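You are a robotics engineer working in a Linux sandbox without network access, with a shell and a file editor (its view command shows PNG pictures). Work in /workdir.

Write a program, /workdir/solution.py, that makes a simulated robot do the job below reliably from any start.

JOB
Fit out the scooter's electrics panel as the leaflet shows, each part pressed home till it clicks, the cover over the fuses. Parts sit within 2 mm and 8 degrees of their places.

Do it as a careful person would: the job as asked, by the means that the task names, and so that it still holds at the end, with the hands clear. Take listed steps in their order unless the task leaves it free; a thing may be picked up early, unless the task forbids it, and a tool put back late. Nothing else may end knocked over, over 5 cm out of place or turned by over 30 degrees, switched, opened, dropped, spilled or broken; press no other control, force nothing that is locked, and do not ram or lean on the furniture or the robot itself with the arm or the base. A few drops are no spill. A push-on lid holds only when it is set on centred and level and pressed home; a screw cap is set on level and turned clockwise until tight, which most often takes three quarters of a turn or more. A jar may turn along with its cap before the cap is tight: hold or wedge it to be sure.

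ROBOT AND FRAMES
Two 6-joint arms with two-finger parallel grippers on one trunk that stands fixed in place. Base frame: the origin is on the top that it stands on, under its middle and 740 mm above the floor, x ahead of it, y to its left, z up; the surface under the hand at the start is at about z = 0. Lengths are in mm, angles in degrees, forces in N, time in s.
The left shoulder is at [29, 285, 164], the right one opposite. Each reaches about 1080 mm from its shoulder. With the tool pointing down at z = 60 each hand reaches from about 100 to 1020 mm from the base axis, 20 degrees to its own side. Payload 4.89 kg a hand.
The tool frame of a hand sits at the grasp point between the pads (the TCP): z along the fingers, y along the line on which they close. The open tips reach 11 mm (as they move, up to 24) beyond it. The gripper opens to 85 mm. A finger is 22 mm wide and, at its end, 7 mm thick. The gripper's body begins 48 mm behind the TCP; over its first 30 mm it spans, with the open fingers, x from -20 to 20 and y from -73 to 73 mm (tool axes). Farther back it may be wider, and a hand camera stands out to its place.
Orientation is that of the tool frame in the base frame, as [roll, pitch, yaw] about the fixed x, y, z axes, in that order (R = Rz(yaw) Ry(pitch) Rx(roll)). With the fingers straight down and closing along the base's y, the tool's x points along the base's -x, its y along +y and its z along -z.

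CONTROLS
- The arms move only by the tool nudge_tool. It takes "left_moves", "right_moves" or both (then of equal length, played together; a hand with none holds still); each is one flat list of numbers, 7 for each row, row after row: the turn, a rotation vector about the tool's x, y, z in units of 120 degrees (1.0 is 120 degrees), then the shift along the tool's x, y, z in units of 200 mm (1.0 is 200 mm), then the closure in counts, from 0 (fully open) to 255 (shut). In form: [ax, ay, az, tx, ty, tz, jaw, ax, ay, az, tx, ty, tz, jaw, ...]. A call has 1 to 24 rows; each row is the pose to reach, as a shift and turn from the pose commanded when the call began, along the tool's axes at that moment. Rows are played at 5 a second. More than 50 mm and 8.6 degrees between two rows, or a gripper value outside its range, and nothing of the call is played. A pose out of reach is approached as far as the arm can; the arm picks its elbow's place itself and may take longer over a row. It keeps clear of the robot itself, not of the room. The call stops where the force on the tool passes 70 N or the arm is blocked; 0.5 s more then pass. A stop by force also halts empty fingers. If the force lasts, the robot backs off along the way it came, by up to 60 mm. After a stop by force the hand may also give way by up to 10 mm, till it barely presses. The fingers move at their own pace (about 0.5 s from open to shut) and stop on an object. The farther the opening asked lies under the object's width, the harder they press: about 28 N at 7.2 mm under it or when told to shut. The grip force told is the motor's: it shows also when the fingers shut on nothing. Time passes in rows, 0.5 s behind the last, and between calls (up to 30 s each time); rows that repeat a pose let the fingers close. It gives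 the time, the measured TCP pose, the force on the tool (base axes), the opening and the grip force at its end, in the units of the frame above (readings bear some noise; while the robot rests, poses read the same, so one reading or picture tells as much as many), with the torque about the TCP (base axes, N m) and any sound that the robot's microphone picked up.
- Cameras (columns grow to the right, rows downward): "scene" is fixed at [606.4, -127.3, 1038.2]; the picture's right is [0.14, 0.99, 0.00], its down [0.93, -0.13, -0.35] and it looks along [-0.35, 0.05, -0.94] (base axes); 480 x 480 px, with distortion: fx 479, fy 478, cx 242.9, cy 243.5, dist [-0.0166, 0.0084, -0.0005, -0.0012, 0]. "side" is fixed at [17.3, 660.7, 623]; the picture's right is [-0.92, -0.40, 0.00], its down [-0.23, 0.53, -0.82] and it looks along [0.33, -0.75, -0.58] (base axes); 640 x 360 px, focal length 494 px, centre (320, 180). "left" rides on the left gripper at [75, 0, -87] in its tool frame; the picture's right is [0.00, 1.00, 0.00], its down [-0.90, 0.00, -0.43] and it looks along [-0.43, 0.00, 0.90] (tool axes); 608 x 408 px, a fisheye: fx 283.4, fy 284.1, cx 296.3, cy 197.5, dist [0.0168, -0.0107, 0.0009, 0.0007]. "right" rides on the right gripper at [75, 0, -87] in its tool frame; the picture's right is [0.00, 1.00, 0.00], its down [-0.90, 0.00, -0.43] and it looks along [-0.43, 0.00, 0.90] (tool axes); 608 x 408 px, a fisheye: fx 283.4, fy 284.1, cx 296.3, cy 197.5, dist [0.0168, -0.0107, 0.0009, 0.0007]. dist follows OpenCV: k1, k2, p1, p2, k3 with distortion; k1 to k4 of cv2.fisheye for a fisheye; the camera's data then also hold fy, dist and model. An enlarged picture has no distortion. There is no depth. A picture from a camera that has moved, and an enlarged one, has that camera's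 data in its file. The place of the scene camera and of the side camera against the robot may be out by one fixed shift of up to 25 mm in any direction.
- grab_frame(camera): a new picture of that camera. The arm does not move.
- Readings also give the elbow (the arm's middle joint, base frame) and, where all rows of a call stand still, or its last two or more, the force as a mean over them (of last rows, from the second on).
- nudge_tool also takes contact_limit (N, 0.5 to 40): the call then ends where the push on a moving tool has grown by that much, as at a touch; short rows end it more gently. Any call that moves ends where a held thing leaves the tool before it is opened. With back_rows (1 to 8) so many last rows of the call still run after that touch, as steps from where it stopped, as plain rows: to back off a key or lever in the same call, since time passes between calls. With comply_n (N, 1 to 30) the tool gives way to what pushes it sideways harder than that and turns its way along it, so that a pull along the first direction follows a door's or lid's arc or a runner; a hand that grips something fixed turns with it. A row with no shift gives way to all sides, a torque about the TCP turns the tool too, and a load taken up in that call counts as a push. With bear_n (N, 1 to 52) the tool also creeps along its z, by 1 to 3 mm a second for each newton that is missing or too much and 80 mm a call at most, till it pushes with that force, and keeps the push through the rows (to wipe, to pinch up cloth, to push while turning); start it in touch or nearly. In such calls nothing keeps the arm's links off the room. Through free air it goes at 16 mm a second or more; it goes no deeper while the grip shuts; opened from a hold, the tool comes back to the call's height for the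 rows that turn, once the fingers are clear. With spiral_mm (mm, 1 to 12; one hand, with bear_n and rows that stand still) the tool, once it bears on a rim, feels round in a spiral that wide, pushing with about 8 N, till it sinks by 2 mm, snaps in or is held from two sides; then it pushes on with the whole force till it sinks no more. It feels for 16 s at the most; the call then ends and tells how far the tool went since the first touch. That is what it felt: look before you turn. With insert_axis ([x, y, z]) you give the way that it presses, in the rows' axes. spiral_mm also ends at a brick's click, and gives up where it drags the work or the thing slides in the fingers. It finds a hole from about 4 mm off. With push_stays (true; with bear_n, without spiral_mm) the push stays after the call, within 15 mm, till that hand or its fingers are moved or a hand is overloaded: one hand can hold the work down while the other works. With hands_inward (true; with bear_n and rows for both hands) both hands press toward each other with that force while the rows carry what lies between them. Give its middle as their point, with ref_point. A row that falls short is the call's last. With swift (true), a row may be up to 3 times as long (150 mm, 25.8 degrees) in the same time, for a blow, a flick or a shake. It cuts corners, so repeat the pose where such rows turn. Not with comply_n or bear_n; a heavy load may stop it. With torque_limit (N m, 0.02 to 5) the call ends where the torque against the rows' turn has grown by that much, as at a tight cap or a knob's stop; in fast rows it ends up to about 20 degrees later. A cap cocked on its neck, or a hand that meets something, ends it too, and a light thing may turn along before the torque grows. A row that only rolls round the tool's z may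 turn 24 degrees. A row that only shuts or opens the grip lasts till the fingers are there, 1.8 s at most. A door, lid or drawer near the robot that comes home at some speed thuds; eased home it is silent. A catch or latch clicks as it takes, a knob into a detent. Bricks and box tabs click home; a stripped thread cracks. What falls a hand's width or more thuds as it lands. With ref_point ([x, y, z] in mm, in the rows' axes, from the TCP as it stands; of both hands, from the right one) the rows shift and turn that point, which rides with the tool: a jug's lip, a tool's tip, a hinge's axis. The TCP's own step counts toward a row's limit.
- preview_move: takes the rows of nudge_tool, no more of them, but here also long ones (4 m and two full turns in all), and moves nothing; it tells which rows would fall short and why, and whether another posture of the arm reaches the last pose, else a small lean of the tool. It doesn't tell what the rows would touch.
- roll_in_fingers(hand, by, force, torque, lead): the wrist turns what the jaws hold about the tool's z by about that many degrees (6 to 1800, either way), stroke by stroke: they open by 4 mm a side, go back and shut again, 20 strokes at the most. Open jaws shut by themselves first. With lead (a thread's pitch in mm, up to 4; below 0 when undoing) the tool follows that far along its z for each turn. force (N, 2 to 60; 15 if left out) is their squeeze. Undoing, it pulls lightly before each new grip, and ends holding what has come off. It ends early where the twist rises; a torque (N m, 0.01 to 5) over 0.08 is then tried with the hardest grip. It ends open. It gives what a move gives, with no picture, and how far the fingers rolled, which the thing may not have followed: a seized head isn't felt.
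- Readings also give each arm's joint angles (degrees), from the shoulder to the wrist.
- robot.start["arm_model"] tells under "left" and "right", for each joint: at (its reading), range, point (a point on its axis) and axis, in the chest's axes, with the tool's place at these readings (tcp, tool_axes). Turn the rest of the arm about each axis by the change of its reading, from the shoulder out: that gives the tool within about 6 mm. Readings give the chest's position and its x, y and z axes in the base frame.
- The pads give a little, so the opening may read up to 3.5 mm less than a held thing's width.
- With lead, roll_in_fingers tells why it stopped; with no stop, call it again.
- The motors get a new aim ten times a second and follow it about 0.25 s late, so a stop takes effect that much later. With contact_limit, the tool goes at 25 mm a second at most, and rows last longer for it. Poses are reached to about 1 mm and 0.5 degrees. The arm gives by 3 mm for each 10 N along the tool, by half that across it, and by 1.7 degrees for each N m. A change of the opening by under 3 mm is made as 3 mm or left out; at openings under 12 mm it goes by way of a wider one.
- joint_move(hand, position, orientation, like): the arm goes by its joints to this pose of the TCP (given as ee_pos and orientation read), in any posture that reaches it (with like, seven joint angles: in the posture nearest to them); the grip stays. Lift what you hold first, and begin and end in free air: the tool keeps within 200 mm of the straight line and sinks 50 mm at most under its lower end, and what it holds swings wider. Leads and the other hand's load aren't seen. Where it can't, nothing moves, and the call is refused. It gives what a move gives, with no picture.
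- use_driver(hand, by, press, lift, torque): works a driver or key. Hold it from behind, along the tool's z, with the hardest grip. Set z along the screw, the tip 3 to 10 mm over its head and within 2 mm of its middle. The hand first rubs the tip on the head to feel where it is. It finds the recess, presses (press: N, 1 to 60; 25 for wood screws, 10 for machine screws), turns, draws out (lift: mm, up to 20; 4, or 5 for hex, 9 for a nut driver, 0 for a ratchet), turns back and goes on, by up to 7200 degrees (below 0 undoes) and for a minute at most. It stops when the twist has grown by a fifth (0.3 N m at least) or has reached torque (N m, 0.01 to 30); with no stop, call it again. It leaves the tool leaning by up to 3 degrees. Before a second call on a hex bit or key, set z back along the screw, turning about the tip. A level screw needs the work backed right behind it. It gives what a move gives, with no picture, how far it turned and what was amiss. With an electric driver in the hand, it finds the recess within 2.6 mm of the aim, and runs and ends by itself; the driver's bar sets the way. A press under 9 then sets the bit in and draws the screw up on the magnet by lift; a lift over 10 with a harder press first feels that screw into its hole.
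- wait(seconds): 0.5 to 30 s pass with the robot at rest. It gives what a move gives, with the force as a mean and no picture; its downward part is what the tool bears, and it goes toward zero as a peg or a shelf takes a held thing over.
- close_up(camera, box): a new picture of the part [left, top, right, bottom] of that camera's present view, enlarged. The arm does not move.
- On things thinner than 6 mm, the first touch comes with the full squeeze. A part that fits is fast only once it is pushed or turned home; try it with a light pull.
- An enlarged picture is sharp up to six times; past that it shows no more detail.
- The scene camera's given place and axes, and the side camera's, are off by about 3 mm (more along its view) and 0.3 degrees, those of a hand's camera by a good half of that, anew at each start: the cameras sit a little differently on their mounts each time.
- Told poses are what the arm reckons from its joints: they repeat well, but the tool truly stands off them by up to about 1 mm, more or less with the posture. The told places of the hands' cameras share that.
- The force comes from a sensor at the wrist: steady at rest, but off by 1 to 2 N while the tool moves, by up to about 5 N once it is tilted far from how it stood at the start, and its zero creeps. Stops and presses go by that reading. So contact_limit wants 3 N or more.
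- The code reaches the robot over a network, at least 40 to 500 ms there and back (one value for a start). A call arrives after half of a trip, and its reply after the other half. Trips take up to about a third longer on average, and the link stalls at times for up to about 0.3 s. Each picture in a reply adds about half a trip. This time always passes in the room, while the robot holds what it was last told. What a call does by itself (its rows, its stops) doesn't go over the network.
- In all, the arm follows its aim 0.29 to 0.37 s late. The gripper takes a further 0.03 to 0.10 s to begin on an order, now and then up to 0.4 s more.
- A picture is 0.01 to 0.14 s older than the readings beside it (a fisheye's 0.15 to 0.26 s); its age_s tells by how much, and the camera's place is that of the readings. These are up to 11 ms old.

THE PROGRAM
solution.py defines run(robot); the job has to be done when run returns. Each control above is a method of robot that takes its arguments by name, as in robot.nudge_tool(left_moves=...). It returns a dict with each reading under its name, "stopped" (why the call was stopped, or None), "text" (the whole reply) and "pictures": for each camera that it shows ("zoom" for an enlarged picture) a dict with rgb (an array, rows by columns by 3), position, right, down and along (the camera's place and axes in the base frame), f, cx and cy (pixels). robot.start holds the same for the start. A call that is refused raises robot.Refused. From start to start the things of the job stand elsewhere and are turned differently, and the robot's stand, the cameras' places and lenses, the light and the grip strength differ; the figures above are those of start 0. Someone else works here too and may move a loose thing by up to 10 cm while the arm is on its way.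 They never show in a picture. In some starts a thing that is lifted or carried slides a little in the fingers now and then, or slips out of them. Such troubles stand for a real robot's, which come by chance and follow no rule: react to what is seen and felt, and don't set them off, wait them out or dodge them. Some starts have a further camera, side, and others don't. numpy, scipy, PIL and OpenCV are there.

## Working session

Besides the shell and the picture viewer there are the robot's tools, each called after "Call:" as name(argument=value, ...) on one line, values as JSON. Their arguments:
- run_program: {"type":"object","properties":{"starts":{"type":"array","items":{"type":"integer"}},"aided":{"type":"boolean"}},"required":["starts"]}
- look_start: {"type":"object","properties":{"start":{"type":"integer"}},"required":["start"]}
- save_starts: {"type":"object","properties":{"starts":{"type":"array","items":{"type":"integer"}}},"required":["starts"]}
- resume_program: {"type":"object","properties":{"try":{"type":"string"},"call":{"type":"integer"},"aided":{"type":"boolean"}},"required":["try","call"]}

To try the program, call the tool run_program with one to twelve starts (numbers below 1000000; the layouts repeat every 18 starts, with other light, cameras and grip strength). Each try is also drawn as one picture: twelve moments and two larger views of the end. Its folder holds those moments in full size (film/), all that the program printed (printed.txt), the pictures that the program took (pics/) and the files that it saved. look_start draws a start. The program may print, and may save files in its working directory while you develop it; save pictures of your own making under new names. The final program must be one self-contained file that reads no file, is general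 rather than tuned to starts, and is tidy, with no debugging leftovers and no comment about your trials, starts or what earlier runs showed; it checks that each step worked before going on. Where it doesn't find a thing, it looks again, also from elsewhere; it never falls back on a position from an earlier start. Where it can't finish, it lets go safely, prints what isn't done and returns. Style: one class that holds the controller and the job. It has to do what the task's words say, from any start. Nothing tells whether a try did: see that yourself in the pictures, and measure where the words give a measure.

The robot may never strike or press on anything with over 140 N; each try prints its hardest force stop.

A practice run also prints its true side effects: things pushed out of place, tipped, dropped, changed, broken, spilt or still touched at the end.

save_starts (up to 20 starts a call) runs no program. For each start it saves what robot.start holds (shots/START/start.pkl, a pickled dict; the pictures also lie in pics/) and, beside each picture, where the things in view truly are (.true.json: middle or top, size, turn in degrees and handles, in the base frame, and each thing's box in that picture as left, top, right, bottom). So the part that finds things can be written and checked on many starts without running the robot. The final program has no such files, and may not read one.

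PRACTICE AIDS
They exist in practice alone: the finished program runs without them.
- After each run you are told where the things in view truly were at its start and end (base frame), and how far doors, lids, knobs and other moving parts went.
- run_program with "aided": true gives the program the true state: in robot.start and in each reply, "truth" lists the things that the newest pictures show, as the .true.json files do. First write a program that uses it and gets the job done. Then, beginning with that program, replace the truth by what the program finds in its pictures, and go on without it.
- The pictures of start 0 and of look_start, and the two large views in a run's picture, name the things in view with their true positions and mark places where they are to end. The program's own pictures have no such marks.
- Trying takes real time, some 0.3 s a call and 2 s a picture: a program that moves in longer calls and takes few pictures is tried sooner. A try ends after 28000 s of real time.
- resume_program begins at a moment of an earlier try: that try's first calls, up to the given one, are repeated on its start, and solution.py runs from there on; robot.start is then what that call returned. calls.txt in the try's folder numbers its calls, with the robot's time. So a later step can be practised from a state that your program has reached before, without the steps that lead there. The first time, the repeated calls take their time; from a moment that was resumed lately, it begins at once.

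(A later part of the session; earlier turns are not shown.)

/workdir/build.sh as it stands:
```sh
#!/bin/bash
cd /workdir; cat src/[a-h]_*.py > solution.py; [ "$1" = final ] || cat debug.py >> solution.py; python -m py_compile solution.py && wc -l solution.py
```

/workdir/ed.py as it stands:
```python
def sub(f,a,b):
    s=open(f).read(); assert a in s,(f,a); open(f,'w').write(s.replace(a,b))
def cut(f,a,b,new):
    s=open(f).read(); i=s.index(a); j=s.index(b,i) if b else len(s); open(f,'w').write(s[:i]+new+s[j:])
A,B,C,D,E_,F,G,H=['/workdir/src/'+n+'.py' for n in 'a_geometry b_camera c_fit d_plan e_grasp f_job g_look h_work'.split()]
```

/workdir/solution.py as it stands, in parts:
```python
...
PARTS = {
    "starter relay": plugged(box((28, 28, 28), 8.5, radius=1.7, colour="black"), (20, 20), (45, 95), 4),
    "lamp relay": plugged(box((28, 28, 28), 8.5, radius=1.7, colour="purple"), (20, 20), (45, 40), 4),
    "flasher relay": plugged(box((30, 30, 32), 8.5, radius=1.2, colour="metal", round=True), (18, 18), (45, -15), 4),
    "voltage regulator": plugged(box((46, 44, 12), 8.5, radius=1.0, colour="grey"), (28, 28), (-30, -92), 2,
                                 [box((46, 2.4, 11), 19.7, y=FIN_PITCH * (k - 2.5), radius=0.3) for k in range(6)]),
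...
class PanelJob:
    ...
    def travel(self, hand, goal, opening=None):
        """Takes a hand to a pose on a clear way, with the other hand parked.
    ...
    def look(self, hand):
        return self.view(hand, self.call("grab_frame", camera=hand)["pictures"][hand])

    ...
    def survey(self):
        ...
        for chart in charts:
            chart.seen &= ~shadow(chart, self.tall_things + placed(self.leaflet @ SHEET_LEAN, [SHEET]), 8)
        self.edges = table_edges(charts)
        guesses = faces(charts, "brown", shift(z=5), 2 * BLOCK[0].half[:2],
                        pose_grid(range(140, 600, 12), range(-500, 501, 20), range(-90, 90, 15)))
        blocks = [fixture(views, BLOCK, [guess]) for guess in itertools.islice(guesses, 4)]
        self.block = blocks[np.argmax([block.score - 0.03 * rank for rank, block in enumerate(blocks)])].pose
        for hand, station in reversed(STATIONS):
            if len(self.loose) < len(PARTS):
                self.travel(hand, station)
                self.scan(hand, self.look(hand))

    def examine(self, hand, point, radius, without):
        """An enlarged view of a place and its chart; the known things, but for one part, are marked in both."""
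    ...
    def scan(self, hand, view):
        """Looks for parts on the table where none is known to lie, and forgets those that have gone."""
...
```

```bash
cd /workdir && cat src/b_camera.py src/d_plan.py
```

```text
# ---------------------------------------------------------------- pictures

MOUNT = pose_of(np.array([[0, 1, 0], [-0.90257, 0, -0.43054], [-0.43054, 0, 0.90257]]).T, CAMERA)


def view_of(picture):
    """A picture with its camera's pose (x right, y down, z ahead) and lens."""
    axes = np.array([picture["right"], picture["down"], picture["along"]], float).T
    return Record(rgb=picture["rgb"], pose=pose_of(Rotation.from_matrix(axes).as_matrix(), picture["position"]),
                  focal=np.array([picture["f"], picture.get("fy", picture["f"])]),
                  centre=np.array([picture["cx"], picture["cy"]]),
                  fisheye=picture["dist"] if picture.get("model") == "fisheye" else None, blinds=[])


def project(view, points):
    """Where points show in a view, in pixel indices."""
    local = (np.asarray(points, float) - view.pose[:3, 3]) @ view.pose[:3, :3]
    if view.fisheye is None:
        plane = local[..., :2] / np.maximum(local[..., 2:], 1e-6)
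    else:
        aside = np.linalg.norm(local[..., :2], axis=-1, keepdims=True) + 1e-9
        angle = np.arctan2(aside, local[..., 2:])
        bent = angle * (1 + sum(k * np.minimum(angle, 1.3) ** (2 * i + 2) for i, k in enumerate(view.fisheye)))
        plane = local[..., :2] / aside * bent
    return plane * view.focal + view.centre - 0.5


def sample(image, pixels):
    """Interpolated values of an image at an array of pixel positions."""
    flat = np.asarray(pixels, np.float32).reshape(-1, 2)
    padded = np.zeros((-(-len(flat) // 512) * 512 or 512, 2), np.float32)
    padded[:len(flat)] = flat
    values = cv2.remap(image, padded.reshape(-1, 512, 2), None, cv2.INTER_LINEAR, borderMode=cv2.BORDER_REPLICATE)
    return values.reshape(len(padded), -1)[:len(flat)].reshape(np.shape(pixels)[:-1] + image.shape[2:])


def in_picture(view, pixels, border=3):
    height, width = view.rgb.shape[:2]
    return ((pixels >= border) & (pixels < [width - border, height - border])).all(axis=-1)


# ---------------------------------------------------------------- charts: pictures laid onto the table's plane

# Per colour: the direction in which it lies from the table's in the plane of redness and blueness, the tolerance of
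# that direction, and the least distance.
HUES = {"red": (6, 28, 0.42), "orange": (-50, 22, 0.42), "yellow": (-92, 19, 0.4), "green": (-150, 22, 0.3),
        "teal": (168, 18, 0.3), "blue": (122, 24, 0.42), "purple": (68, 24, 0.36), "brown": (-28, 42, 0.1)}
# Per neutral colour: the range of its brighter patches against the table, and the share of it that doesn't mirror it.
SHADES = {"black": (-9, -0.2, 0.9), "white": (0.15, 9, 0.85), "metal": (0.15, 9, 0.55), "grey": (-9, 9, 0.65)}
# On the panel and the fuse block a part's colour has to be this much stronger, since they are tinted themselves.
VIVID = 1.25
AROUND = unit(list(itertools.product((-1, 0, 1), repeat=3)))


def footprint(eye, points, height=0.0):
    """Where the rays from the eye through points reach a height."""
    points = np.asarray(points, float)
    return eye + (points - eye) * (eye[2] - height) / np.maximum(eye[2] - points[..., 2:], 10)


def cells_of(chart, points):
    """The (column, row) of the cells that points hide from the chart's camera."""
    return (footprint(chart.eye, points) - chart.points[0, 0])[..., 1::-1] / chart.cell


def shadow(chart, obstacles, margin=0.0):
    """The cells that obstacles, grown by `margin`, hide from the chart's camera."""
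    mask = np.zeros(chart.points.shape[:2], np.uint8)
    for pose, half, radius in obstacles:
        core = apply(pose, lattice(Record(half=half, centre=0), 60))
        points = (core[:, None] + AROUND * (radius + margin)).reshape(-1, 3)
        points = points[points[:, 2] < chart.eye[2] - 12]
        points[:, 2] = np.maximum(points[:, 2], 0)
        if len(points):
            cv2.fillConvexPoly(mask, cv2.convexHull(cells_of(chart, points).round().astype(np.int32)), 1)
    return mask > 0


def chart_of(view, obstacles, middle=(420, 0), half=(420, 800), cell=2.0):
    """Lays a view onto a piece of the table's plane: which cells it shows past the obstacles, and their tones."""
    spans = [np.arange(middle[k] - half[k], middle[k] + half[k], cell) for k in range(2)]
    points = np.stack(np.meshgrid(*spans, [0], indexing="ij"), -1)[:, :, 0]
    chart = Record(eye=view.pose[:3, 3], cell=cell, points=points)
    pixels, rays = project(view, points), unit(points - chart.eye)
    covered = shadow(chart, [*view.blinds, *obstacles], 3)
    chart.seen = in_picture(view, pixels) & (rays @ view.pose[:3, 2] > 0.5) & ~covered
    chart.steep = rays[..., 2] < -0.45
    smooth = blurred(view.rgb, max(0.8, 0.4 * cell * scale_at(view, [*middle[:2], 0])))
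    chart.tones = tones_of(sample(smooth, pixels) + 4)
    return chart


def table_tone(chart):
    """The tone of the bare table, which is the yellowest of the large surfaces."""
    tones = chart.tones[chart.seen & chart.steep]
    low, high = np.percentile(tones[:, 2], (5, 40))
    return np.median(tones[(tones[:, 2] >= low) & (tones[:, 2] <= high)], axis=0)


def colour_mask(chart, colour, vivid=1.0):
    """The cells of a colour. "table" is the bare table; black, white and all between count as one."""
    _, red, blue = (chart.tones - chart.table).transpose(2, 0, 1)
    if colour == "table":
        return chart.seen & (np.abs(red - 0.04) < 0.16) & (np.abs(blue) < 0.11)
    if colour in HUES:
        hue, width, least = HUES[colour]
        return chart.seen & (abs(wrapped(bearing([red, blue]) - hue)) < width) & (np.hypot(red, blue) > vivid * least)
    return chart.seen & (np.abs(red) < 0.2) & (blue < 0.36) & (blue - 0.4 * np.maximum(red, 0) > 0.085)


def disc(chart, diameter):
    return cv2.getStructuringElement(cv2.MORPH_ELLIPSE, (int(diameter / chart.cell) | 1,) * 2)


def blobs(chart, mask, thinnest, least):
    """(middle, radius) of each patch that is `thinnest` across and `least` square millimetres large, largest first."""
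    patches = cv2.morphologyEx(mask.astype(np.uint8), cv2.MORPH_CLOSE, np.ones((3, 3)))
    patches = cv2.morphologyEx(patches, cv2.MORPH_OPEN, disc(chart, thinnest))
    contours = cv2.findContours(patches, cv2.RETR_EXTERNAL, cv2.CHAIN_APPROX_NONE)[0]
    circles = [cv2.minEnclosingCircle(contour) for contour in sorted(contours, key=cv2.contourArea, reverse=True)
               if (cv2.contourArea(contour) + len(contour) / 2) * chart.cell ** 2 >= least]
    return [(chart.points[0, 0] + chart.cell * np.array([row, column, 0]), chart.cell * radius)
            for (column, row), radius in circles]


def cover_scores(charts, colour, inside, outside, poses):
    """For each pose, how well the points `inside` have a colour in the charts and those `outside` have not."""
    points = np.vstack([inside, outside])
    signs = np.concatenate([np.full(len(inside), 1 / len(inside)), np.full(len(outside), -1 / len(outside))])
    moved = (points @ poses[:, :3, :3].transpose(0, 2, 1) + poses[:, None, :3, 3]).astype(np.float32)
    scores = np.zeros(len(poses))
    for chart in charts:
        votes = blurred((2 * colour_mask(chart, colour) - 1) * chart.seen, 2.5)
        scores += sample(np.pad(votes[1:-1, 1:-1], 1), cells_of(chart, moved)) @ signs
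    return scores


def pose_grid(xs, ys, yaws):
    return np.array([shift(x, y) @ heading for heading in [turn("z", yaw) for yaw in yaws] for x in xs for y in ys])


def faces(charts, colour, frame, size, poses):
    """Yields the likely poses of a thing with a face of one colour, of `size` and in the x-y plane of `frame`."""
    corners = np.array([(x, y, 0) for x in np.linspace(-1, 1, 5) for y in np.linspace(-1, 1, 7)
                        if max(abs(x), abs(y)) == 1])
    half = np.array([*size, 0]) / 2
    inside, outside = apply(frame, corners * (half - 8)), apply(frame, corners * (half + 14))
    scores, steps = cover_scores(charts, colour, inside, outside, poses), np.arange(-12, 13, 3.0)
    for _ in range(6):
        pose = poses[scores.argmax()]
        near = pose @ pose_grid(steps, steps, range(-8, 9))
        yield near[cover_scores(charts, colour, inside, outside, near).argmax()]
        scores[np.linalg.norm(poses[:, :3, 3] - pose[:3, 3], axis=1) < 45] = -np.inf


def fixture(views, solids, guesses, turns=(0,)):
    """The best fit of a large thing that stands near one of the guesses."""
    found = [fit([view], solids, pose, [8, 8, 0, 0, 0, 4], reach=4) for guess in guesses for view in views
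             for pose in sweep([view], solids, [about(guess[:3, 3], turn("z", whole + fine)) @ guess for whole in turns
                                              for fine in range(-6, 7, 3)], 20, 2)[:2]]
    for result in found:
        result.score *= min(1.0, result.share / 0.7)
    return max(found, key=lambda result: result.score, default=Record(pose=None, score=0.0))


def table_edges(charts):
    """How far the bare table reaches ahead, to the left and to the right."""
    bare = sum(colour_mask(chart, "table").astype(float) for chart in charts)
    seen = sum(chart.seen.astype(float) for chart in charts)
    x, y = charts[0].points[..., 0], charts[0].points[..., 1]
    edges = []
    for along, band in ((x, np.abs(y) < 480), (y, np.abs(x - 370) < 180), (-y, np.abs(x - 370) < 180)):
        steps = np.maximum((along[band] - 400) // 6, 0).astype(int)
        shown, plain = np.bincount(steps, seen[band]), np.bincount(steps, bare[band])
        good, bad = (shown > 40) & (plain > 0.5 * shown), (shown > 40) & (plain < 0.4 * shown)
        end = np.flatnonzero(bad[2:] & bad[1:-1] & bad[:-2]).min(initial=len(bad))
        edges.append(403.0 + 6 * np.flatnonzero(good[:end]).max(initial=0))
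    return edges


# ---------------------------------------------------------------- recognising the parts


def middle_of(part, pose):
    return apply(pose, part.solids[0].centre)


def stances(part):
    """The ways in which a part can rest over the origin, with the period of each in yaw and how tall it stands."""
    ways = [(np.eye(4), 360 / part.ways), (turn("x", 180), 360 / part.ways), (turn("x", 90), 360)]
    found = []
    for tipped, period in ways + [(turn("y", 90), 360)] * (part.ways == 2):
        low, high = bounds(part.solids, tipped)
        x, y, _ = middle_of(part, tipped)
        tallness = (high - low)[2] / (high - low)[:2].min()
        found.append(Record(pose=shift(-x, -y, -low[2]) @ tipped, period=period, tallness=tallness))
    return found


def levelled(part, pose):
    """The frame in which a part is gripped: for a can on its side, the one with its y axis up."""
    if part.solids[0].round and abs(pose[2, 2]) < 0.5:
        return pose @ turn("z", bearing(pose[2]) - 90)
    return pose


def lies_plainly(part, pose):
    """Tells whether a part rests on the table in one of its stances."""
    frame = levelled(part, pose)
    return bounds(hull_of(part), frame)[0][2] < 1 and np.abs(frame[2, :3]).max() > 0.999


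def family_of(name):
    """The parts that share a part's colour; black, white and all between count as one."""
    def tint(part):
        return part.solids[0].colour in HUES and part.solids[0].colour
    return [other for other, part in PARTS.items() if tint(part) == tint(PARTS[name])]


def agreement(chart, part, pose):
    """Up to 1: how well the part's colour fills its outline and the bare table surrounds it."""
    body, plug, whole = (np.uint8(shadow(chart, [(pose @ place, half, 0) for place, half, _ in cores(solids)]))
                         for solids in (part.solids[:1], part.solids[1:2], part.solids))
    eye, bare = apply(inverse(pose), chart.eye), colour_mask(chart, "table")
    if eye[2] > SOCKET_DEPTH:
        plug[body > 0] = 0
    else:
        body[plug > 0] = 0
    inside, plug = ((cv2.erode(mask, disc(chart, 2.5)) > 0) & chart.seen for mask in (body, plug))
    ring = (cv2.dilate(whole, disc(chart, 9)) > cv2.dilate(whole, disc(chart, 3))) & chart.seen & ~chart.known
    if not inside.any():
        return 0.0
    colour, light = part.solids[0].colour, chart.tones[..., 0] - chart.table[0]
    (darkest, lightest, plain), shade = SHADES.get(colour, (-9, 9, 1)), np.percentile(light[inside], 75)
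    score = (min(colour_mask(chart, colour)[inside].mean() / plain, 1.0)
             - min(max(darkest - shade, shade - lightest, 0), 0.5) - 1.5 * (ring & ~bare).sum() / (ring.sum() + 30))
    if part.kind == "unit":
        score -= 0.5 * (plug & (light > -1) & (bare | (light > 0))).sum() / (plug.sum() + 15)
    if part.kind == "cover":
        letters = inside & (cv2.morphologyEx(light, cv2.MORPH_TOPHAT, disc(chart, 4.5)) > 0.4)
        place = inside & shadow(chart, placed(pose, [LETTERING])) & (eye[2] > 2 * LETTERING.centre[2])
        score += (0.3 * ((letters & place).sum() - (letters & ~place).sum()) / (letters.sum() + 20)
                  - 0.3 * max(place.sum() - 15 * (letters & place).sum(), 0) / (place.sum() + 40))
    return score


def squared(view, part, pose):
    """Turns a can about its axis so that it is square with its plug, or with the word on its top, as they show."""
    body = part.solids[0]
    if not body.round:
        return pose
    blinds = [(pose @ place, half, -1.0) for place, half, _ in cores([body])]
    plug = max((fit([view], part.solids[1:], pose @ turn("z", roll), [0.4, 0.4, 0.4, 0, 0, 2.5], pose, blinds, reach=1)
                for roll in range(-45, 45, 5)), key=lambda found: found.score)
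    if plug.score > 0.65 and plug.share > 0.25:
        return pose @ turn("z", bearing((inverse(pose) @ plug.pose)[:2, 0]))
    top, span = body.centre + [0, 0, body.half[2]], np.arange(-13, 13, 0.25)
    spots = np.array([(x, y, 0) for x in span for y in span if np.hypot(x, y) < 12.8])
    light = sample(tones(view), project(view, apply(pose, top + spots)))[:, 0]
    ink = spots[light < np.median(light) - max(0.2, 0.5 * (np.median(light) - np.percentile(light, 4)))]
    if unit(apply(inverse(pose), view.pose[:3, 3]) - top)[2] < 0.45 or len(ink) < 0.03 * len(spots):
        return pose
    angles = np.arange(0, 180, 0.5)
    heights = [np.ptp(np.percentile(ink @ turn("z", angle)[:3, 1], (2, 98))) for angle in angles]
    return pose @ turn("z", wrapped(angles[np.argmin(heights)], 90)) if min(heights) < 0.45 * max(heights) else pose


def lookalikes(part, pose):
    """A pose, and for a part with fins those that are one fin off."""
    finned = len(part.solids) > 3 and abs(pose[2, 1]) < 0.5
    return [pose @ shift(y=FIN_PITCH * fins) for fins in ((0, -1, 1) if finned else (0,))]


def rested(view, chart, part, pose):
    """Fits a resting part; the score also counts the colours."""
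    roll = 30 if part.solids[0].round and abs(pose[2, 2]) < 0.5 else 0
    found = [fit([view], part.solids, start, [5, 5, 0, roll, 0, 10], turn("z", bearing(pose[:3, 2])), reach=2)
             for start in lookalikes(part, pose)]
    for result in found:
        result.edges, result.score = result.score, (result.score + agreement(chart, part, result.pose)) / 2
    return max(found, key=lambda result: result.score + result.edges)


def recognise(view, chart, part, point, radius):
    """The likeliest pose of a part that rests on the table within `radius` of the ray through `point`."""
    found = []
    for stance in stances(part):
        x, y, _ = footprint(chart.eye, point, middle_of(part, stance.pose)[2])
        rolls = (0, 30, 60) if part.solids[0].round and stance.period == 360 else (0,)
        poses = [shift(x, y) @ turn("z", yaw) @ stance.pose @ turn("z", roll) for roll in rolls
                 for yaw in np.arange(0, stance.period, min(9, 200 / part.solids[0].half.max()))]
        for pose in sweep([view], part.solids, poses, radius, max(1.3, radius / 12))[:3 + len(rolls)]:
            found.append(rested(view, chart, part, pose))
            found[-1].score -= 0.03 * max(0, stance.tallness - 1.5) + 0.04 * (pose[2, 2] < -0.5)
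    return max(found, key=lambda result: result.score, default=Record(pose=None, score=0.0))


def attitudes(part):
    """Poses that cover all the ways in which a part may lie or lean, with its middle at the origin."""
    ups = [up for up in itertools.product(range(-2, 3), repeat=3)
           if max(map(abs, up)) == 2 and 0 <= bearing(up) < 360 / part.ways - 1]
    leans = [pose_of(Rotation.align_vectors([0, 0, 1], up)[0].as_matrix()) for up in ups]
    return [turn("z", yaw) @ lean @ shift(*-part.solids[0].centre) for lean in leans for yaw in range(0, 360, 15)]


def stain(view, colour):
    """A view that shows nothing but where a colour is."""
    mask = colour_mask(Record(tones=tones_of(blurred(view.rgb, 1.5) + 4), table=view.table, seen=True), colour, VIVID)
    return Record(**{**vars(view), "tones": blurred(mask, 1)[..., None] * np.float32([1, 0, 0])})


def silhouette(view, obstacles):
    """A picture that is 1 where boxes show in a view and 0 elsewhere."""
    mask = np.zeros(view.rgb.shape[:2], np.uint8)
    for pose, half, _ in obstacles:
        cv2.fillConvexPoly(mask, cv2.convexHull(np.int32(project(view, apply(pose, CORNERS * (half + 0.5))))), 1)
    return mask


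def coverage(stains, body, pose):
    """Up to 1: how well the colour fills what is to be seen of a body, and how little of it is left over."""
    points, filled, inside, total = apply(pose, lattice(Record(half=body.half - 1, centre=body.centre), 2)), [], 0, 1e-9
    for view in stains:
        filled += [*sample(view.tones, project(view, points))[~hidden(points, view.pose[:3, 3], view.blinds, 1.5), 0]]
        inside, total = inside + (view.spare * silhouette(view, placed(pose, [body]))).sum(), total + view.spare.sum()
    return np.sum(filled) / (len(filled) + 1) * inside / total


def settled(part, pose, supports):
    """Lets a part sink or rise onto what bears it. One that is nearly level is taken as level."""
    up = max(levelled(part, pose)[:3, :3].T, key=lambda axis: abs(axis[2]))
    if abs(up[2]) > 0.99:
        pose = about(middle_of(part, pose), spin(np.degrees(np.cross(up * np.sign(up[2]), [0, 0, 1])))) @ pose
    heights, frame = np.arange(-5, 5, 0.25), levelled(part, pose)
    free = [box_gaps(shift(z=height) @ frame, part.solids, supports).min() > -0.2 for height in heights]
    return (shift(z=heights[np.argmax(free)]) @ pose, abs(heights[np.argmax(free)])) if any(free) else (pose, 5.0)


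def pinpoint(views, part, point, decoys, supports):
    """The pose of a part that lies in any way near a point, from views that are taken from several sides.

    The things `decoys` have the part's colour too.
    """
    body = part.solids[0]
    size, stains = body.half.max(), [stain(view, body.colour) for view in views if body.colour in HUES]

    def polished(pose, reach):
        result = fit(views, part.solids, pose, [4, 4, 4, 12, 12, 12], reach=reach)
        result.pose, fall = settled(part, result.pose, supports)
        result.edges = result.score
        result.score = (result.edges + coverage(stains, body, result.pose)) / 2 if stains else result.edges
        result.score -= 0.04 * max(fall - 1.5, 0) + max(0.6 - result.share, 0) * (not stains)
        return result

    if stains:
        spots, votes = point + resting_places(body, point, 36, 2, supports), 0
        for view in stains:
            view.spare = view.tones[..., 0] * (1 - silhouette(view, decoys))
            votes += sample(blurred(view.spare, 0.7 * body.half.mean() * scale_at(view, point)), project(view, spots))
        poses = [shift(*spots[votes.argmax()]) @ attitude for attitude in attitudes(part)]
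        poses = [fit(stains, [body], pose, [4, 4, 4, 12, 12, 12], reach=2 + size / 10).pose
                 for pose in sweep(stains, [body], poses, 0.6 * size, size / 6, supports)[:24]]
    else:
        poses = [shift(*point[:2], max(point[2], 25)) @ attitude for attitude in attitudes(part)]
        poses = (sweep(views, part.solids, poses, min(42, 1.8 * size), min(7, 2.3 + size / 6), supports)[:24]
                 + sweep(views, part.solids, poses, 12, 3, supports)[:16])
    found, radius = [polished(pose, 2 + size / 10) for pose in poses], min(12, size / 2)
    for _ in range(2):
        for result in sorted(found, key=lambda result: -result.score)[:4]:
            poses = [about(middle_of(part, result.pose), spin(7 * way)) @ result.pose for way in AROUND]
            found += [polished(pose, 2 + size / 20)
                      for pose in sweep(views, part.solids, poses, radius, radius / 4.8, supports)[:3]]
    return max(found, key=lambda result: result.score)
```

```bash
cd /workdir && export OMP_NUM_THREADS=1 && python - <<'EOF'
from ed import *
sub(G,'''            if len(self.loose) < len(PARTS):
                self.travel(hand, station)
                self.scan(hand, self.look(hand))
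''','''            if len(self.loose) < len(PARTS):
                with contextlib.suppress(Setback):
                    self.travel(hand, station)
                    self.scan(hand, self.look(hand))
''')
EOF
./build.sh final; awk 'length>120' solution.py | wc -l; python unused.py; grep -n "open(\|pickle\|truth\|debug\|TODO" solution.py; cp solution.py final_a.py; md5sum solution.py
```

```text
2028 solution.py
0
unused method __init__
unused fn run
['__init__']
3c8f36b9240986dd4f3819f84634b754  solution.py
```

Call:
run_program(starts=[500,501,502,503,504,505,506,507,508,509,510,511])

```text
start 500: the program ran to its end; ended at 1052 s after 637 calls; force stops 0; side effects: none; picture: runs/027_start500/film.png
truly, at the start (base frame, mm): starter relay middle [221.0, 32.0, 14.0], turned 132.0 degrees; lamp relay middle [458.0, 78.0, 14.0], turned 145.0 degrees; flasher relay middle [252.0, 95.0, 15.0], turned -107.0 degrees; ignition unit middle [183.0, -359.0, 15.0], turned 125.0 degrees; voltage regulator middle [383.0, -335.0, 16.0], turned -89.0 degrees; diode pack middle [166.0, 317.0, 8.0], turned 124.0 degrees; orange fuse middle [481.0, -194.0, 3.0], turned 9.0 degrees; red fuse middle [448.0, -334.0, 3.0], turned -130.0 degrees; blue fuse middle [498.0, -33.0, 3.0], turned -171.0 degrees; yellow fuse middle [493.0, -145.0, 3.0], turned 41.0 degrees; green fuse middle [380.0, -233.0, 3.0], turned 92.0 degrees; fuse cover middle [350.0, 309.0, 12.0], turned 99.0 degrees; leaflet middle [659.0, 47.0, 133.0], turned -85.0 degrees; fuse block middle [290.0, -240.0, 6.0], turned -90.0 degrees
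truly, at the end (base frame, mm): starter relay middle [405.0, 125.0, 42.0], turned 90.0 degrees; lamp relay middle [405.0, 69.0, 43.0], turned -91.0 degrees; flasher relay middle [405.0, 14.0, 45.0], turned -91.0 degrees; ignition unit middle [405.0, -55.0, 39.0], turned -89.0 degrees; voltage regulator middle [330.0, -62.0, 40.0], turned -90.0 degrees; diode pack middle [325.0, -5.0, 40.0], turned -90.0 degrees; orange fuse middle [325.0, 125.0, 34.0], turned 90.0 degrees; red fuse middle [325.0, 101.0, 34.0], turned 90.0 degrees; blue fuse middle [325.0, 77.0, 34.0], turned 90.0 degrees; yellow fuse middle [325.0, 53.0, 34.0], turned 90.0 degrees; green fuse middle [325.0, 29.0, 34.0], turned 89.0 degrees; fuse cover middle [325.0, 77.0, 36.0], turned -90.0 degrees
ignition unit: it has left the fingers
ignition unit: it does not click home
blue fuse: the fingers did not shut on it
red fuse: the fingers did not shut on it

start 501: the program ran to its end; ended at 797 s after 451 calls; force stops 0; side effects: none; picture: runs/027_start501/film.png
truly, at the start (base frame, mm): starter relay middle [114.0, 268.0, 14.0], turned 32.0 degrees; lamp relay middle [216.0, 280.0, 14.0], turned 177.0 degrees; flasher relay middle [262.0, 45.0, 15.0], turned -30.0 degrees; ignition unit middle [425.0, -383.0, 15.0], turned 118.0 degrees; voltage regulator middle [349.0, -473.0, 16.0], turned -148.0 degrees; diode pack middle [511.0, 54.0, 8.0], turned -10.0 degrees; orange fuse middle [137.0, -237.0, 3.0], turned -2.0 degrees; red fuse middle [492.0, -179.0, 3.0], turned 146.0 degrees; blue fuse middle [247.0, -203.0, 3.0], turned -129.0 degrees; yellow fuse middle [448.0, -151.0, 3.0], turned 172.0 degrees; green fuse middle [479.0, -230.0, 3.0], turned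 -146.0 degrees; fuse cover middle [349.0, 171.0, 12.0], turned 145.0 degrees; leaflet middle [654.0, 37.0, 133.0], turned -88.0 degrees; fuse block middle [290.0, -340.0, 6.0], turned -90.0 degrees
truly, at the end (base frame, mm): starter relay middle [405.0, 25.0, 42.0], turned 0.0 degrees; lamp relay middle [405.0, -30.0, 43.0], turned 0.0 degrees; flasher relay middle [405.0, -85.0, 44.0], turned -88.0 degrees; ignition unit middle [405.0, -155.0, 39.0], turned 90.0 degrees; voltage regulator middle [330.0, -162.0, 40.0], turned 90.0 degrees; diode pack middle [325.0, -105.0, 38.0], turned 90.0 degrees; red fuse middle [325.0, 1.0, 34.0], turned 90.0 degrees; blue fuse middle [325.0, -23.0, 34.0], turned 90.0 degrees; yellow fuse middle [325.0, -47.0, 34.0], turned 90.0 degrees; green fuse middle [325.0, -71.0, 34.0], turned 89.0 degrees; fuse cover middle [325.0, -23.0, 36.0], turned 90.0 degrees
green fuse: it has left the fingers

start 502: the program ran to its end; ended at 721 s after 427 calls; force stops 0; side effects: none; picture: runs/027_start502/film.png
truly, at the start (base frame, mm): starter relay middle [196.0, 216.0, 14.0], turned 163.0 degrees; lamp relay middle [297.0, 393.0, 14.0], turned -124.0 degrees; flasher relay middle [399.0, 453.0, 15.0], turned -174.0 degrees; ignition unit middle [132.0, 8.0, 15.0], turned -165.0 degrees; voltage regulator middle [488.0, 22.0, 16.0], turned -73.0 degrees; diode pack middle [254.0, 206.0, 8.0], turned 2.0 degrees; orange fuse middle [506.0, -61.0, 3.0], turned -34.0 degrees; red fuse middle [369.0, -137.0, 3.0], turned -161.0 degrees; blue fuse middle [469.0, -289.0, 3.0], turned 72.0 degrees; yellow fuse middle [127.0, -121.0, 3.0], turned -129.0 degrees; green fuse middle [357.0, -210.0,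 3.0], turned 15.0 degrees; fuse cover middle [621.0, 441.0, 12.0], turned 2.0 degrees; leaflet middle [647.0, 134.0, 133.0], turned -88.0 degrees; fuse block middle [290.0, -140.0, 6.0], turned -90.0 degrees
truly, at the end (base frame, mm): starter relay middle [405.0, 225.0, 42.0], turned 90.0 degrees; lamp relay middle [405.0, 170.0, 43.0], turned -89.0 degrees; flasher relay middle [405.0, 115.0, 44.0], turned -89.0 degrees; ignition unit middle [405.0, 45.0, 39.0], turned 90.0 degrees; voltage regulator middle [330.0, 38.0, 40.0], turned -90.0 degrees; diode pack middle [325.0, 95.0, 38.0], turned 90.0 degrees; orange fuse middle [325.0, 225.0, 34.0], turned 90.0 degrees; red fuse middle [325.0, 201.0, 34.0], turned 91.0 degrees; yellow fuse middle [325.0, 153.0, 34.0], turned 89.0 degrees; fuse cover middle [325.0, 177.0, 36.0], turned -90.0 degrees

start 503: the program ran to its end; ended at 823 s after 443 calls; force stops 0; side effects: none; picture: runs/027_start503/film.png
truly, at the start (base frame, mm): starter relay middle [237.0, -34.0, 14.0], turned 174.0 degrees; lamp relay middle [366.0, 209.0, 14.0], turned -173.0 degrees; flasher relay middle [376.0, 266.0, 15.0], turned 17.0 degrees; ignition unit middle [402.0, -317.0, 15.0], turned -159.0 degrees; voltage regulator middle [105.0, -286.0, 16.0], turned 166.0 degrees; diode pack middle [452.0, 196.0, 8.0], turned -55.0 degrees; orange fuse middle [358.0, -408.0, 3.0], turned -116.0 degrees; red fuse middle [380.0, -258.0, 3.0], turned 129.0 degrees; blue fuse middle [423.0, -402.0, 3.0], turned -147.0 degrees; yellow fuse middle [198.0, -187.0, 3.0], turned -172.0 degrees; green fuse middle [189.0, -357.0, 3.0], turned -61.0 degrees; fuse cover middle [119.0, 197.0, 12.0], turned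 88.0 degrees; leaflet middle [593.0, -85.0, 133.0], turned -97.0 degrees; fuse block middle [290.0, -340.0, 6.0], turned -90.0 degrees
truly, at the end (base frame, mm): starter relay middle [405.0, 25.0, 43.0], turned 90.0 degrees; lamp relay middle [405.0, -30.0, 42.0], turned -90.0 degrees; flasher relay middle [405.0, -85.0, 44.0], turned -90.0 degrees; ignition unit middle [405.0, -155.0, 39.0], turned 90.0 degrees; voltage regulator middle [330.0, -162.0, 40.0], turned -90.0 degrees; diode pack middle [325.0, -105.0, 39.0], turned -90.0 degrees; orange fuse middle [325.0, 25.0, 34.0], turned 89.0 degrees; red fuse middle [325.0, 1.0, 34.0], turned 91.0 degrees; blue fuse middle [325.0, -23.0, 34.0], turned 89.0 degrees; yellow fuse middle [325.0, -47.0, 34.0], turned 89.0 degrees; green fuse middle [325.0, -71.0, 34.0], turned 90.0 degrees; fuse cover middle [325.0, -23.0, 36.0], turned -90.0 degrees

start 504: the program ran to its end; ended at 1036 s after 518 calls; force stops 0; side effects: none; picture: runs/027_start504/film.png
truly, at the start (base frame, mm): starter relay middle [548.0, 264.0, 14.0], turned -173.0 degrees; lamp relay middle [157.0, -13.0, 14.0], turned 180.0 degrees; flasher relay middle [249.0, 48.0, 15.0], turned 55.0 degrees; ignition unit middle [231.0, -31.0, 15.0], turned 177.0 degrees; voltage regulator middle [396.0, -449.0, 16.0], turned -93.0 degrees; diode pack middle [398.0, 154.0, 8.0], turned -88.0 degrees; orange fuse middle [496.0, -111.0, 3.0], turned 55.0 degrees; red fuse middle [365.0, -275.0, 3.0], turned 134.0 degrees; blue fuse middle [277.0, -494.0, 3.0], turned 93.0 degrees; yellow fuse middle [200.0, -376.0, 3.0], turned 4.0 degrees; green fuse middle [206.0, -272.0, 3.0], turned -154.0 degrees; fuse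 cover middle [440.0, 220.0, 12.0], turned 167.0 degrees; leaflet middle [636.0, -119.0, 133.0], turned -89.0 degrees; fuse block middle [290.0, -340.0, 6.0], turned -90.0 degrees
truly, at the end (base frame, mm): starter relay middle [405.0, 25.0, 42.0], turned -179.0 degrees; lamp relay middle [404.0, -30.0, 43.0], turned 180.0 degrees; flasher relay middle [405.0, -85.0, 44.0], turned -90.0 degrees; ignition unit middle [405.0, -155.0, 39.0], turned -90.0 degrees; voltage regulator middle [330.0, -162.0, 40.0], turned -90.0 degrees; diode pack middle [325.0, -105.0, 38.0], turned -90.0 degrees; orange fuse middle [325.0, 25.0, 34.0], turned 90.0 degrees; red fuse middle [325.0, 1.0, 34.0], turned -90.0 degrees; blue fuse middle [325.0, -23.0, 34.0], turned 90.0 degrees; yellow fuse middle [325.0, -47.0, 34.0], turned 90.0 degrees; green fuse middle [325.0, -71.0, 34.0], turned 90.0 degrees; fuse cover middle [325.0, -23.0, 36.0], turned 90.0 degrees
diode pack: it has left the fingers
blue fuse: it has left the fingers
red fuse: it has left the fingers

start 505: the program ran to its end; ended at 837 s after 487 calls; force stops 0; side effects: none; picture: runs/027_start505/film.png
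truly, at the start (base frame, mm): starter relay middle [392.0, 184.0, 14.0], turned -174.0 degrees; lamp relay middle [518.0, -30.0, 14.0], turned 115.0 degrees; flasher relay middle [305.0, 218.0, 15.0], turned 18.0 degrees; ignition unit middle [571.0, -422.0, 15.0], turned -109.0 degrees; voltage regulator middle [486.0, -131.0, 16.0], turned 58.0 degrees; diode pack middle [332.0, 138.0, 8.0], turned 61.0 degrees; orange fuse middle [388.0, -275.0, 3.0], turned -146.0 degrees; red fuse middle [474.0, -257.0, 3.0], turned -55.0 degrees; blue fuse middle [194.0, -301.0, 3.0], turned -13.0 degrees; yellow fuse middle [458.0, -302.0, 3.0], turned 54.0 degrees; green fuse middle [409.0, -487.0, 3.0], turned 161.0 degrees; fuse cover middle [500.0, 203.0, 12.0], turned -120.0 degrees; leaflet middle [668.0, 7.0, 133.0], turned -92.0 degrees; fuse block middle [290.0, -340.0, 6.0], turned -90.0 degrees
truly, at the end (base frame, mm): starter relay middle [405.0, 25.0, 42.0], turned 90.0 degrees; lamp relay middle [404.0, -30.0, 43.0], turned -180.0 degrees; flasher relay middle [405.0, -85.0, 45.0], turned -90.0 degrees; ignition unit middle [405.0, -155.0, 39.0], turned 90.0 degrees; voltage regulator middle [330.0, -162.0, 40.0], turned -90.0 degrees; diode pack middle [325.0, -105.0, 39.0], turned 90.0 degrees; orange fuse middle [325.0, 25.0, 34.0], turned 90.0 degrees; red fuse middle [325.0, 1.0, 35.0], turned 90.0 degrees; blue fuse middle [325.0, -23.0, 34.0], turned 91.0 degrees; yellow fuse middle [325.0, -47.0, 34.0], turned -90.0 degrees; fuse cover middle [325.0, -23.0, 36.0], turned -90.0 degrees
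yellow fuse: it has left the fingers

start 506: the program ran to its end; ended at 1500 s after 597 calls; force stops 0; side effects: none; picture: runs/027_start506/film.png
truly, at the start (base frame, mm): starter relay middle [504.0, 233.0, 14.0], turned -5.0 degrees; lamp relay middle [438.0, 449.0, 14.0], turned 92.0 degrees; flasher relay middle [222.0, 332.0, 15.0], turned -135.0 degrees; ignition unit middle [500.0, 79.0, 15.0], turned 159.0 degrees; voltage regulator middle [416.0, -105.0, 16.0], turned -87.0 degrees; diode pack middle [443.0, 345.0, 8.0], turned 102.0 degrees; orange fuse middle [474.0, -230.0, 3.0], turned -42.0 degrees; red fuse middle [418.0, -215.0, 3.0], turned 92.0 degrees; blue fuse middle [134.0, -99.0, 3.0], turned 116.0 degrees; yellow fuse middle [204.0, -13.0, 3.0], turned -4.0 degrees; green fuse middle [518.0, 14.0, 3.0], turned -112.0 degrees; fuse cover middle [543.0, 377.0, 12.0], turned 178.0 degrees; leaflet middle [663.0, 110.0, 133.0], turned -94.0 degrees; fuse block middle [290.0, -140.0, 6.0], turned -90.0 degrees
truly, at the end (base frame, mm): starter relay middle [405.0, 225.0, 42.0], turned 90.0 degrees; lamp relay middle [405.0, 170.0, 42.0], turned -90.0 degrees; flasher relay middle [405.0, 115.0, 44.0], turned 0.0 degrees; ignition unit middle [405.0, 45.0, 39.0], turned -90.0 degrees; voltage regulator middle [330.0, 38.0, 40.0], turned -90.0 degrees; diode pack middle [325.0, 95.0, 39.0], turned 90.0 degrees; orange fuse middle [325.0, 225.0, 34.0], turned -91.0 degrees; red fuse middle [325.0, 201.0, 34.0], turned 91.0 degrees; blue fuse middle [325.0, 177.0, 34.0], turned 90.0 degrees; yellow fuse middle [325.0, 153.0, 34.0], turned 90.0 degrees; green fuse middle [325.0, 129.0, 34.0], turned 89.0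 degrees; fuse cover middle [325.0, 177.0, 36.0], turned 90.0 degrees
voltage regulator: it has left the fingers
orange fuse: it has left the fingers

start 507: the program ran to its end; ended at 1268 s after 725 calls; force stops 0; side effects: none; picture: runs/027_start507/film.png
truly, at the start (base frame, mm): starter relay middle [287.0, 334.0, 14.0], turned -5.0 degrees; lamp relay middle [117.0, 182.0, 14.0], turned -54.0 degrees; flasher relay middle [193.0, 305.0, 15.0], turned 11.0 degrees; ignition unit middle [387.0, -95.0, 15.0], turned -56.0 degrees; voltage regulator middle [439.0, -203.0, 16.0], turned 139.0 degrees; diode pack middle [134.0, 318.0, 8.0], turned -156.0 degrees; orange fuse middle [154.0, 9.0, 3.0], turned -79.0 degrees; red fuse middle [184.0, 121.0, 3.0], turned 128.0 degrees; blue fuse middle [92.0, -13.0, 3.0], turned 39.0 degrees; yellow fuse middle [344.0, -230.0, 3.0], turned -68.0 degrees; green fuse middle [445.0, 40.0, 3.0], turned 145.0 degrees; fuse cover middle [497.0, 360.0, 12.0], turned -159.0 degrees; leaflet middle [619.0, 66.0, 133.0], turned -89.0 degrees; fuse block middle [240.0, -140.0, 6.0], turned -90.0 degrees
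truly, at the end (base frame, mm): starter relay middle [355.0, 225.0, 42.0], turned -90.0 degrees; lamp relay middle [355.0, 170.0, 42.0], turned -90.0 degrees; flasher relay middle [355.0, 115.0, 45.0], turned -90.0 degrees; ignition unit middle [355.0, 45.0, 39.0], turned 90.0 degrees; voltage regulator middle [280.0, 38.0, 40.0], turned 90.0 degrees; diode pack middle [275.0, 95.0, 39.0], turned 90.0 degrees; orange fuse middle [275.0, 225.0, 34.0], turned 90.0 degrees; red fuse middle [275.0, 201.0, 35.0], turned 90.0 degrees; blue fuse middle [275.0, 177.0, 34.0], turned 89.0 degrees; yellow fuse middle [275.0, 153.0, 34.0], turned 90.0 degrees; green fuse middle [275.0, 129.0, 35.0], turned 90.0 degrees; fuse cover middle [275.0, 177.0, 36.0], turned 90.0 degrees
lamp relay: it does not click home

start 508: the program ran to its end; ended at 902 s after 500 calls; force stops 0; side effects: none; picture: runs/027_start508/film.png
truly, at the start (base frame, mm): starter relay middle [392.0, 267.0, 14.0], turned -158.0 degrees; lamp relay middle [140.0, 290.0, 14.0], turned 161.0 degrees; flasher relay middle [469.0, 215.0, 15.0], turned -80.0 degrees; ignition unit middle [338.0, -253.0, 15.0], turned -95.0 degrees; voltage regulator middle [177.0, -84.0, 16.0], turned 115.0 degrees; diode pack middle [168.0, 63.0, 8.0], turned -122.0 degrees; orange fuse middle [107.0, 124.0, 3.0], turned 43.0 degrees; red fuse middle [492.0, -247.0, 3.0], turned 22.0 degrees; blue fuse middle [499.0, -329.0, 3.0], turned 120.0 degrees; yellow fuse middle [465.0, -13.0, 3.0], turned -28.0 degrees; fuse cover middle [452.0, 369.0, 12.0], turned 125.0 degrees; leaflet middle [615.0, 139.0, 133.0], turned -91.0 degrees
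truly, at the end (base frame, mm): starter relay middle [355.0, 125.0, 42.0], turned 90.0 degrees; lamp relay middle [355.0, 70.0, 42.0], turned -180.0 degrees; flasher relay middle [355.0, 15.0, 45.0], turned -89.0 degrees; ignition unit middle [355.0, -55.0, 39.0], turned 90.0 degrees; voltage regulator middle [280.0, -62.0, 40.0], turned -90.0 degrees; diode pack middle [275.0, -5.0, 38.0], turned 90.0 degrees; orange fuse middle [275.0, 125.0, 34.0], turned 89.0 degrees; red fuse middle [275.0, 101.0, 35.0], turned 90.0 degrees; blue fuse middle [275.0, 77.0, 35.0], turned 89.0 degrees; yellow fuse middle [275.0, 53.0, 35.0], turned 90.0 degrees; fuse cover middle [275.0, 77.0, 36.0], turned 90.0 degrees

start 509: the program ran to its end; ended at 988 s after 561 calls; force stops 0; side effects: none; picture: runs/027_start509/film.png
truly, at the start (base frame, mm): starter relay middle [161.0, 1.0, 14.0], turned -16.0 degrees; lamp relay middle [114.0, 215.0, 14.0], turned -135.0 degrees; flasher relay middle [437.0, 479.0, 15.0], turned 142.0 degrees; ignition unit middle [339.0, -141.0, 15.0], turned 138.0 degrees; voltage regulator middle [353.0, -271.0, 16.0], turned -161.0 degrees; diode pack middle [333.0, 300.0, 8.0], turned -102.0 degrees; orange fuse middle [415.0, -289.0, 3.0], turned -127.0 degrees; red fuse middle [80.0, -66.0, 3.0], turned 125.0 degrees; blue fuse middle [435.0, -236.0, 3.0], turned 96.0 degrees; yellow fuse middle [177.0, -255.0, 3.0], turned -6.0 degrees; green fuse middle [153.0, 81.0, 3.0], turned 139.0 degrees; fuse cover middle [452.0, 107.0, 12.0], turned -62.0 degrees; leaflet middle [615.0, -28.0, 133.0], turned -92.0 degrees; fuse block middle [240.0, -190.0, 6.0], turned -90.0 degrees
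truly, at the end (base frame, mm): starter relay middle [355.0, 175.0, 43.0], turned 0.0 degrees; lamp relay middle [355.0, 120.0, 43.0], turned 0.0 degrees; flasher relay middle [355.0, 65.0, 45.0], turned -90.0 degrees; ignition unit middle [355.0, -5.0, 39.0], turned -90.0 degrees; voltage regulator middle [280.0, -12.0, 40.0], turned 90.0 degrees; diode pack middle [275.0, 45.0, 38.0], turned -90.0 degrees; red fuse middle [275.0, 151.0, 34.0], turned 90.0 degrees; yellow fuse middle [275.0, 103.0, 34.0], turned 89.0 degrees; green fuse middle [275.0, 79.0, 34.0], turned 90.0 degrees; fuse cover middle [275.0, 127.0, 36.0], turned -90.0 degrees
starter relay: it has left the fingers
yellow fuse: it has left the fingers
blue fuse: it has left the fingers

start 510: the program ran to its end; ended at 771 s after 460 calls; force stops 0; side effects: none; picture: runs/027_start510/film.png
truly, at the start (base frame, mm): starter relay middle [190.0, 127.0, 14.0], turned 11.0 degrees; lamp relay middle [129.0, 304.0, 14.0], turned 116.0 degrees; flasher relay middle [325.0, 281.0, 15.0], turned 3.0 degrees; ignition unit middle [357.0, -274.0, 15.0], turned 67.0 degrees; voltage regulator middle [440.0, -41.0, 16.0], turned 161.0 degrees; diode pack middle [466.0, 64.0, 8.0], turned -92.0 degrees; orange fuse middle [330.0, -353.0, 3.0], turned 10.0 degrees; red fuse middle [173.0, 5.0, 3.0], turned 128.0 degrees; blue fuse middle [423.0, -139.0, 3.0], turned 19.0 degrees; yellow fuse middle [366.0, -189.0, 3.0], turned 12.0 degrees; green fuse middle [266.0, -370.0, 3.0], turned -36.0 degrees; fuse cover middle [459.0, 320.0, 12.0], turned -83.0 degrees; leaflet middle [613.0, 23.0, 133.0], turned -93.0 degrees; fuse block middle [240.0, -240.0, 6.0], turned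 -90.0 degrees
truly, at the end (base frame, mm): starter relay middle [355.0, 125.0, 42.0], turned 179.0 degrees; lamp relay middle [355.0, 70.0, 42.0], turned 0.0 degrees; flasher relay middle [355.0, 15.0, 44.0], turned -180.0 degrees; ignition unit middle [355.0, -55.0, 39.0], turned 90.0 degrees; voltage regulator middle [280.0, -62.0, 40.0], turned 90.0 degrees; diode pack middle [275.0, -5.0, 39.0], turned -90.0 degrees; orange fuse middle [275.0, 125.0, 34.0], turned 89.0 degrees; red fuse middle [275.0, 101.0, 34.0], turned 89.0 degrees; blue fuse middle [275.0, 78.0, 35.0], turned 90.0 degrees; yellow fuse middle [275.0, 53.0, 34.0], turned 90.0 degrees; fuse cover middle [275.0, 77.0, 36.0], turned -90.0 degrees

start 511: the program ran to its end; ended at 812 s after 479 calls; force stops 0; side effects: none; picture: runs/027_start511/film.png
truly, at the start (base frame, mm): starter relay middle [462.0, 247.0, 14.0], turned 18.0 degrees; lamp relay middle [453.0, 410.0, 14.0], turned -120.0 degrees; flasher relay middle [158.0, 42.0, 15.0], turned 62.0 degrees; ignition unit middle [376.0, -210.0, 15.0], turned -6.0 degrees; voltage regulator middle [493.0, -241.0, 16.0], turned 12.0 degrees; diode pack middle [225.0, 295.0, 8.0], turned -65.0 degrees; orange fuse middle [287.0, -206.0, 3.0], turned 5.0 degrees; red fuse middle [284.0, -259.0, 3.0], turned 93.0 degrees; blue fuse middle [208.0, -149.0, 5.0], turned 74.0 degrees; yellow fuse middle [441.0, -156.0, 3.0], turned 101.0 degrees; green fuse middle [342.0, -379.0, 3.0], turned -105.0 degrees; fuse cover middle [310.0, 231.0, 12.0], turned -169.0 degrees; leaflet middle [638.0, 53.0, 133.0], turned -94.0 degrees; fuse block middle [180.0, -228.0, 6.0], turned -105.0 degrees
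truly, at the end (base frame, mm): starter relay middle [405.0, 125.0, 43.0], turned 90.0 degrees; lamp relay middle [405.0, 70.0, 42.0], turned -180.0 degrees; flasher relay middle [405.0, 15.0, 44.0], turned 180.0 degrees; ignition unit middle [405.0, -55.0, 39.0], turned 90.0 degrees; voltage regulator middle [330.0, -62.0, 40.0], turned 90.0 degrees; diode pack middle [325.0, -5.0, 38.0], turned 89.0 degrees; fuse cover middle [325.0, 77.0, 36.0], turned 90.0 degrees
```

```bash
cd /workdir; ls runs/027_start511 runs/027_start511/pics | head -30; ls runs/027_start511/pics | tail -12; grep -n -B9 -A3 "PRESSED starter relay True" runs/025_start430/log.txt | cut -c1-150;  grep -n -B9 -A3 "PRESSED diode pack True" runs/025_start438/log.txt | cut -c1-150; grep -n -B9 -A3 "PRESSED diode pack True" runs/025_start440/log.txt | cut -c1-150
```

```text
runs/027_start511:
calls.txt
film
film.png
pics
printed.txt
solution.py

runs/027_start511/pics:
000_left.json
000_left.png
000_right.json
000_right.png
000_scene.json
000_scene.png
000_side.json
000_side.png
006_zoom.json
006_zoom.png
007_left.json
007_left.png
009_left.json
009_left.png
013_zoom.json
013_zoom.png
014_right.json
014_right.png
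017_right.json
017_right.png
018_right.json
502_zoom.json
502_zoom.png
505_zoom.json
505_zoom.png
513_zoom.json
513_zoom.png
516_zoom.json
516_zoom.png
517_zoom.json
517_zoom.png
529_zoom.json
529_zoom.png
22-[48 89] hold [0.47 -0.57 1.78] [-0. 1.5 -0.01] score 0.96 share 0.88 tilt 30 camera top
23-[51 97] hold [-0.53 0.4 0.01] [0.02 0.02 -0.01] score 0.96 share 0.88 tilt 62 camera low
24-[52 97] panel off [1.2 0.82 0.87] 0.04
25-[55 102] press to [405.12 240.49 58.24] F [1.6 2.2 -1.2]
26-[56 103]  [404.7 240.5 63.4] F [1.4 1.1 2.2] op 28.1
27-[57 105]  [404.9 240.6 60.9] F [0. 1. 10.5] op 28.1
28-[58 106]  reply None ['heard: snap']
29-[58 106]  [404.9 240.5 58.3] F [1.7 0.7 9.4] op 28.1
30-[59 107]  [404.8 240.4 58.3] F [4.6 2. -0.4] op 28.1
31:[59 107] PRESSED starter relay True
32-[62 110] SEAT starter relay True score 0.63 share 0.83 off [0.45 0.34 0.73]
33-[65 116] identify True [299. 395.] 24 [('lamp relay', 0.92)] (([286.1, 377.7, 14.]), 0.0, 1.0)
34-[65 116] inspected lamp relay [1.01 0.21]
117-[214 345] hold [-0.81 -0.02 0.81] [-0.05 0.34 0.07] score 0.89 share 0.78 tilt 61 camera low
118-[215 345] panel off [-2.91 -1.25 -0.34] -0.16
119-[218 349] press to [293.61 -5.3 55.63] F [-0.5 -2.2 -0.1]
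120-[219 351]  [296. -5.1 62.] F [2.1 -2.7 3.9] op 22.1
121-[220 352]  [296.1 -5. 59.4] F [0.2 -3. 15.2] op 22.1
122-[221 354]  [296. -5.1 59.1] F [-1. -2.5 22.5] op 22.1
123-[222 355]  reply None ['heard: snap']
124-[222 355]  [295.5 -5.3 57.5] F [-3.6 -1.7 29.9] op 22.1
125-[223 356]  [295.4 -5.2 57.6] F [1.2 -3. 1.] op 22.1
126:[223 356] PRESSED diode pack True
127-[226 359] SEAT diode pack True score 0.71 share 0.70 off [-0.26 0.79 0.69]
128-[226 359] PLAN green fuse ('right', 'relay', 'tilt', 30, 'camera', 'top', 'w', 19.1, 'slack', 13, 6.4) 3.5s
129-[231 374] track [274.27 -375.83 2.6] moved [1.57 0.15] score 0.94 edges 0.90 up [0. 1. 0.]
128-[238 425] press to [296.86 -54.73 55.95] F [-0.5 -1.7 0.8]
129-[239 426]  [296.2 -54.7 61.3] F [-2.7 -0.7 2.7] op 22.1
130-[240 428]  [296.3 -54.8 59.4] F [-3.6 0.2 9.9] op 22.1
131-[241 430]  [295.9 -54.8 58.1] F [-4.4 -3.7 18.3] op 22.1
132-[242 431]  [295.8 -54.9 57.6] F [-2.6 -0.8 24.] op 22.1
133-[243 433]  [295.5 -55. 56.5] F [-5.3 0.2 33.2] op 22.1
134-[244 434]  reply None ['heard: snap']
135-[244 434]  [295.1 -54.7 55.6] F [-4.9 -3.5 39.6] op 22.1
136-[245 435]  [295.1 -54.6 56.] F [2.2 -2.7 3.] op 22.1
137:[245 435] PRESSED diode pack True
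138-[248 438] SEAT diode pack True score 0.84 share 0.88 off [0.54 0.04 -0.11]
139-[248 438] PLAN green fuse ('left', 'relay', 'tilt', 45, 'camera', 'low', 'w', 19.1, 'slack', 13, 22.9) 3.9s
140-[252 451] track [147.74 -276.14 2.6] moved [2.65 0.19] score 0.92 edges 0.95 up [0. 1. 0.]
```

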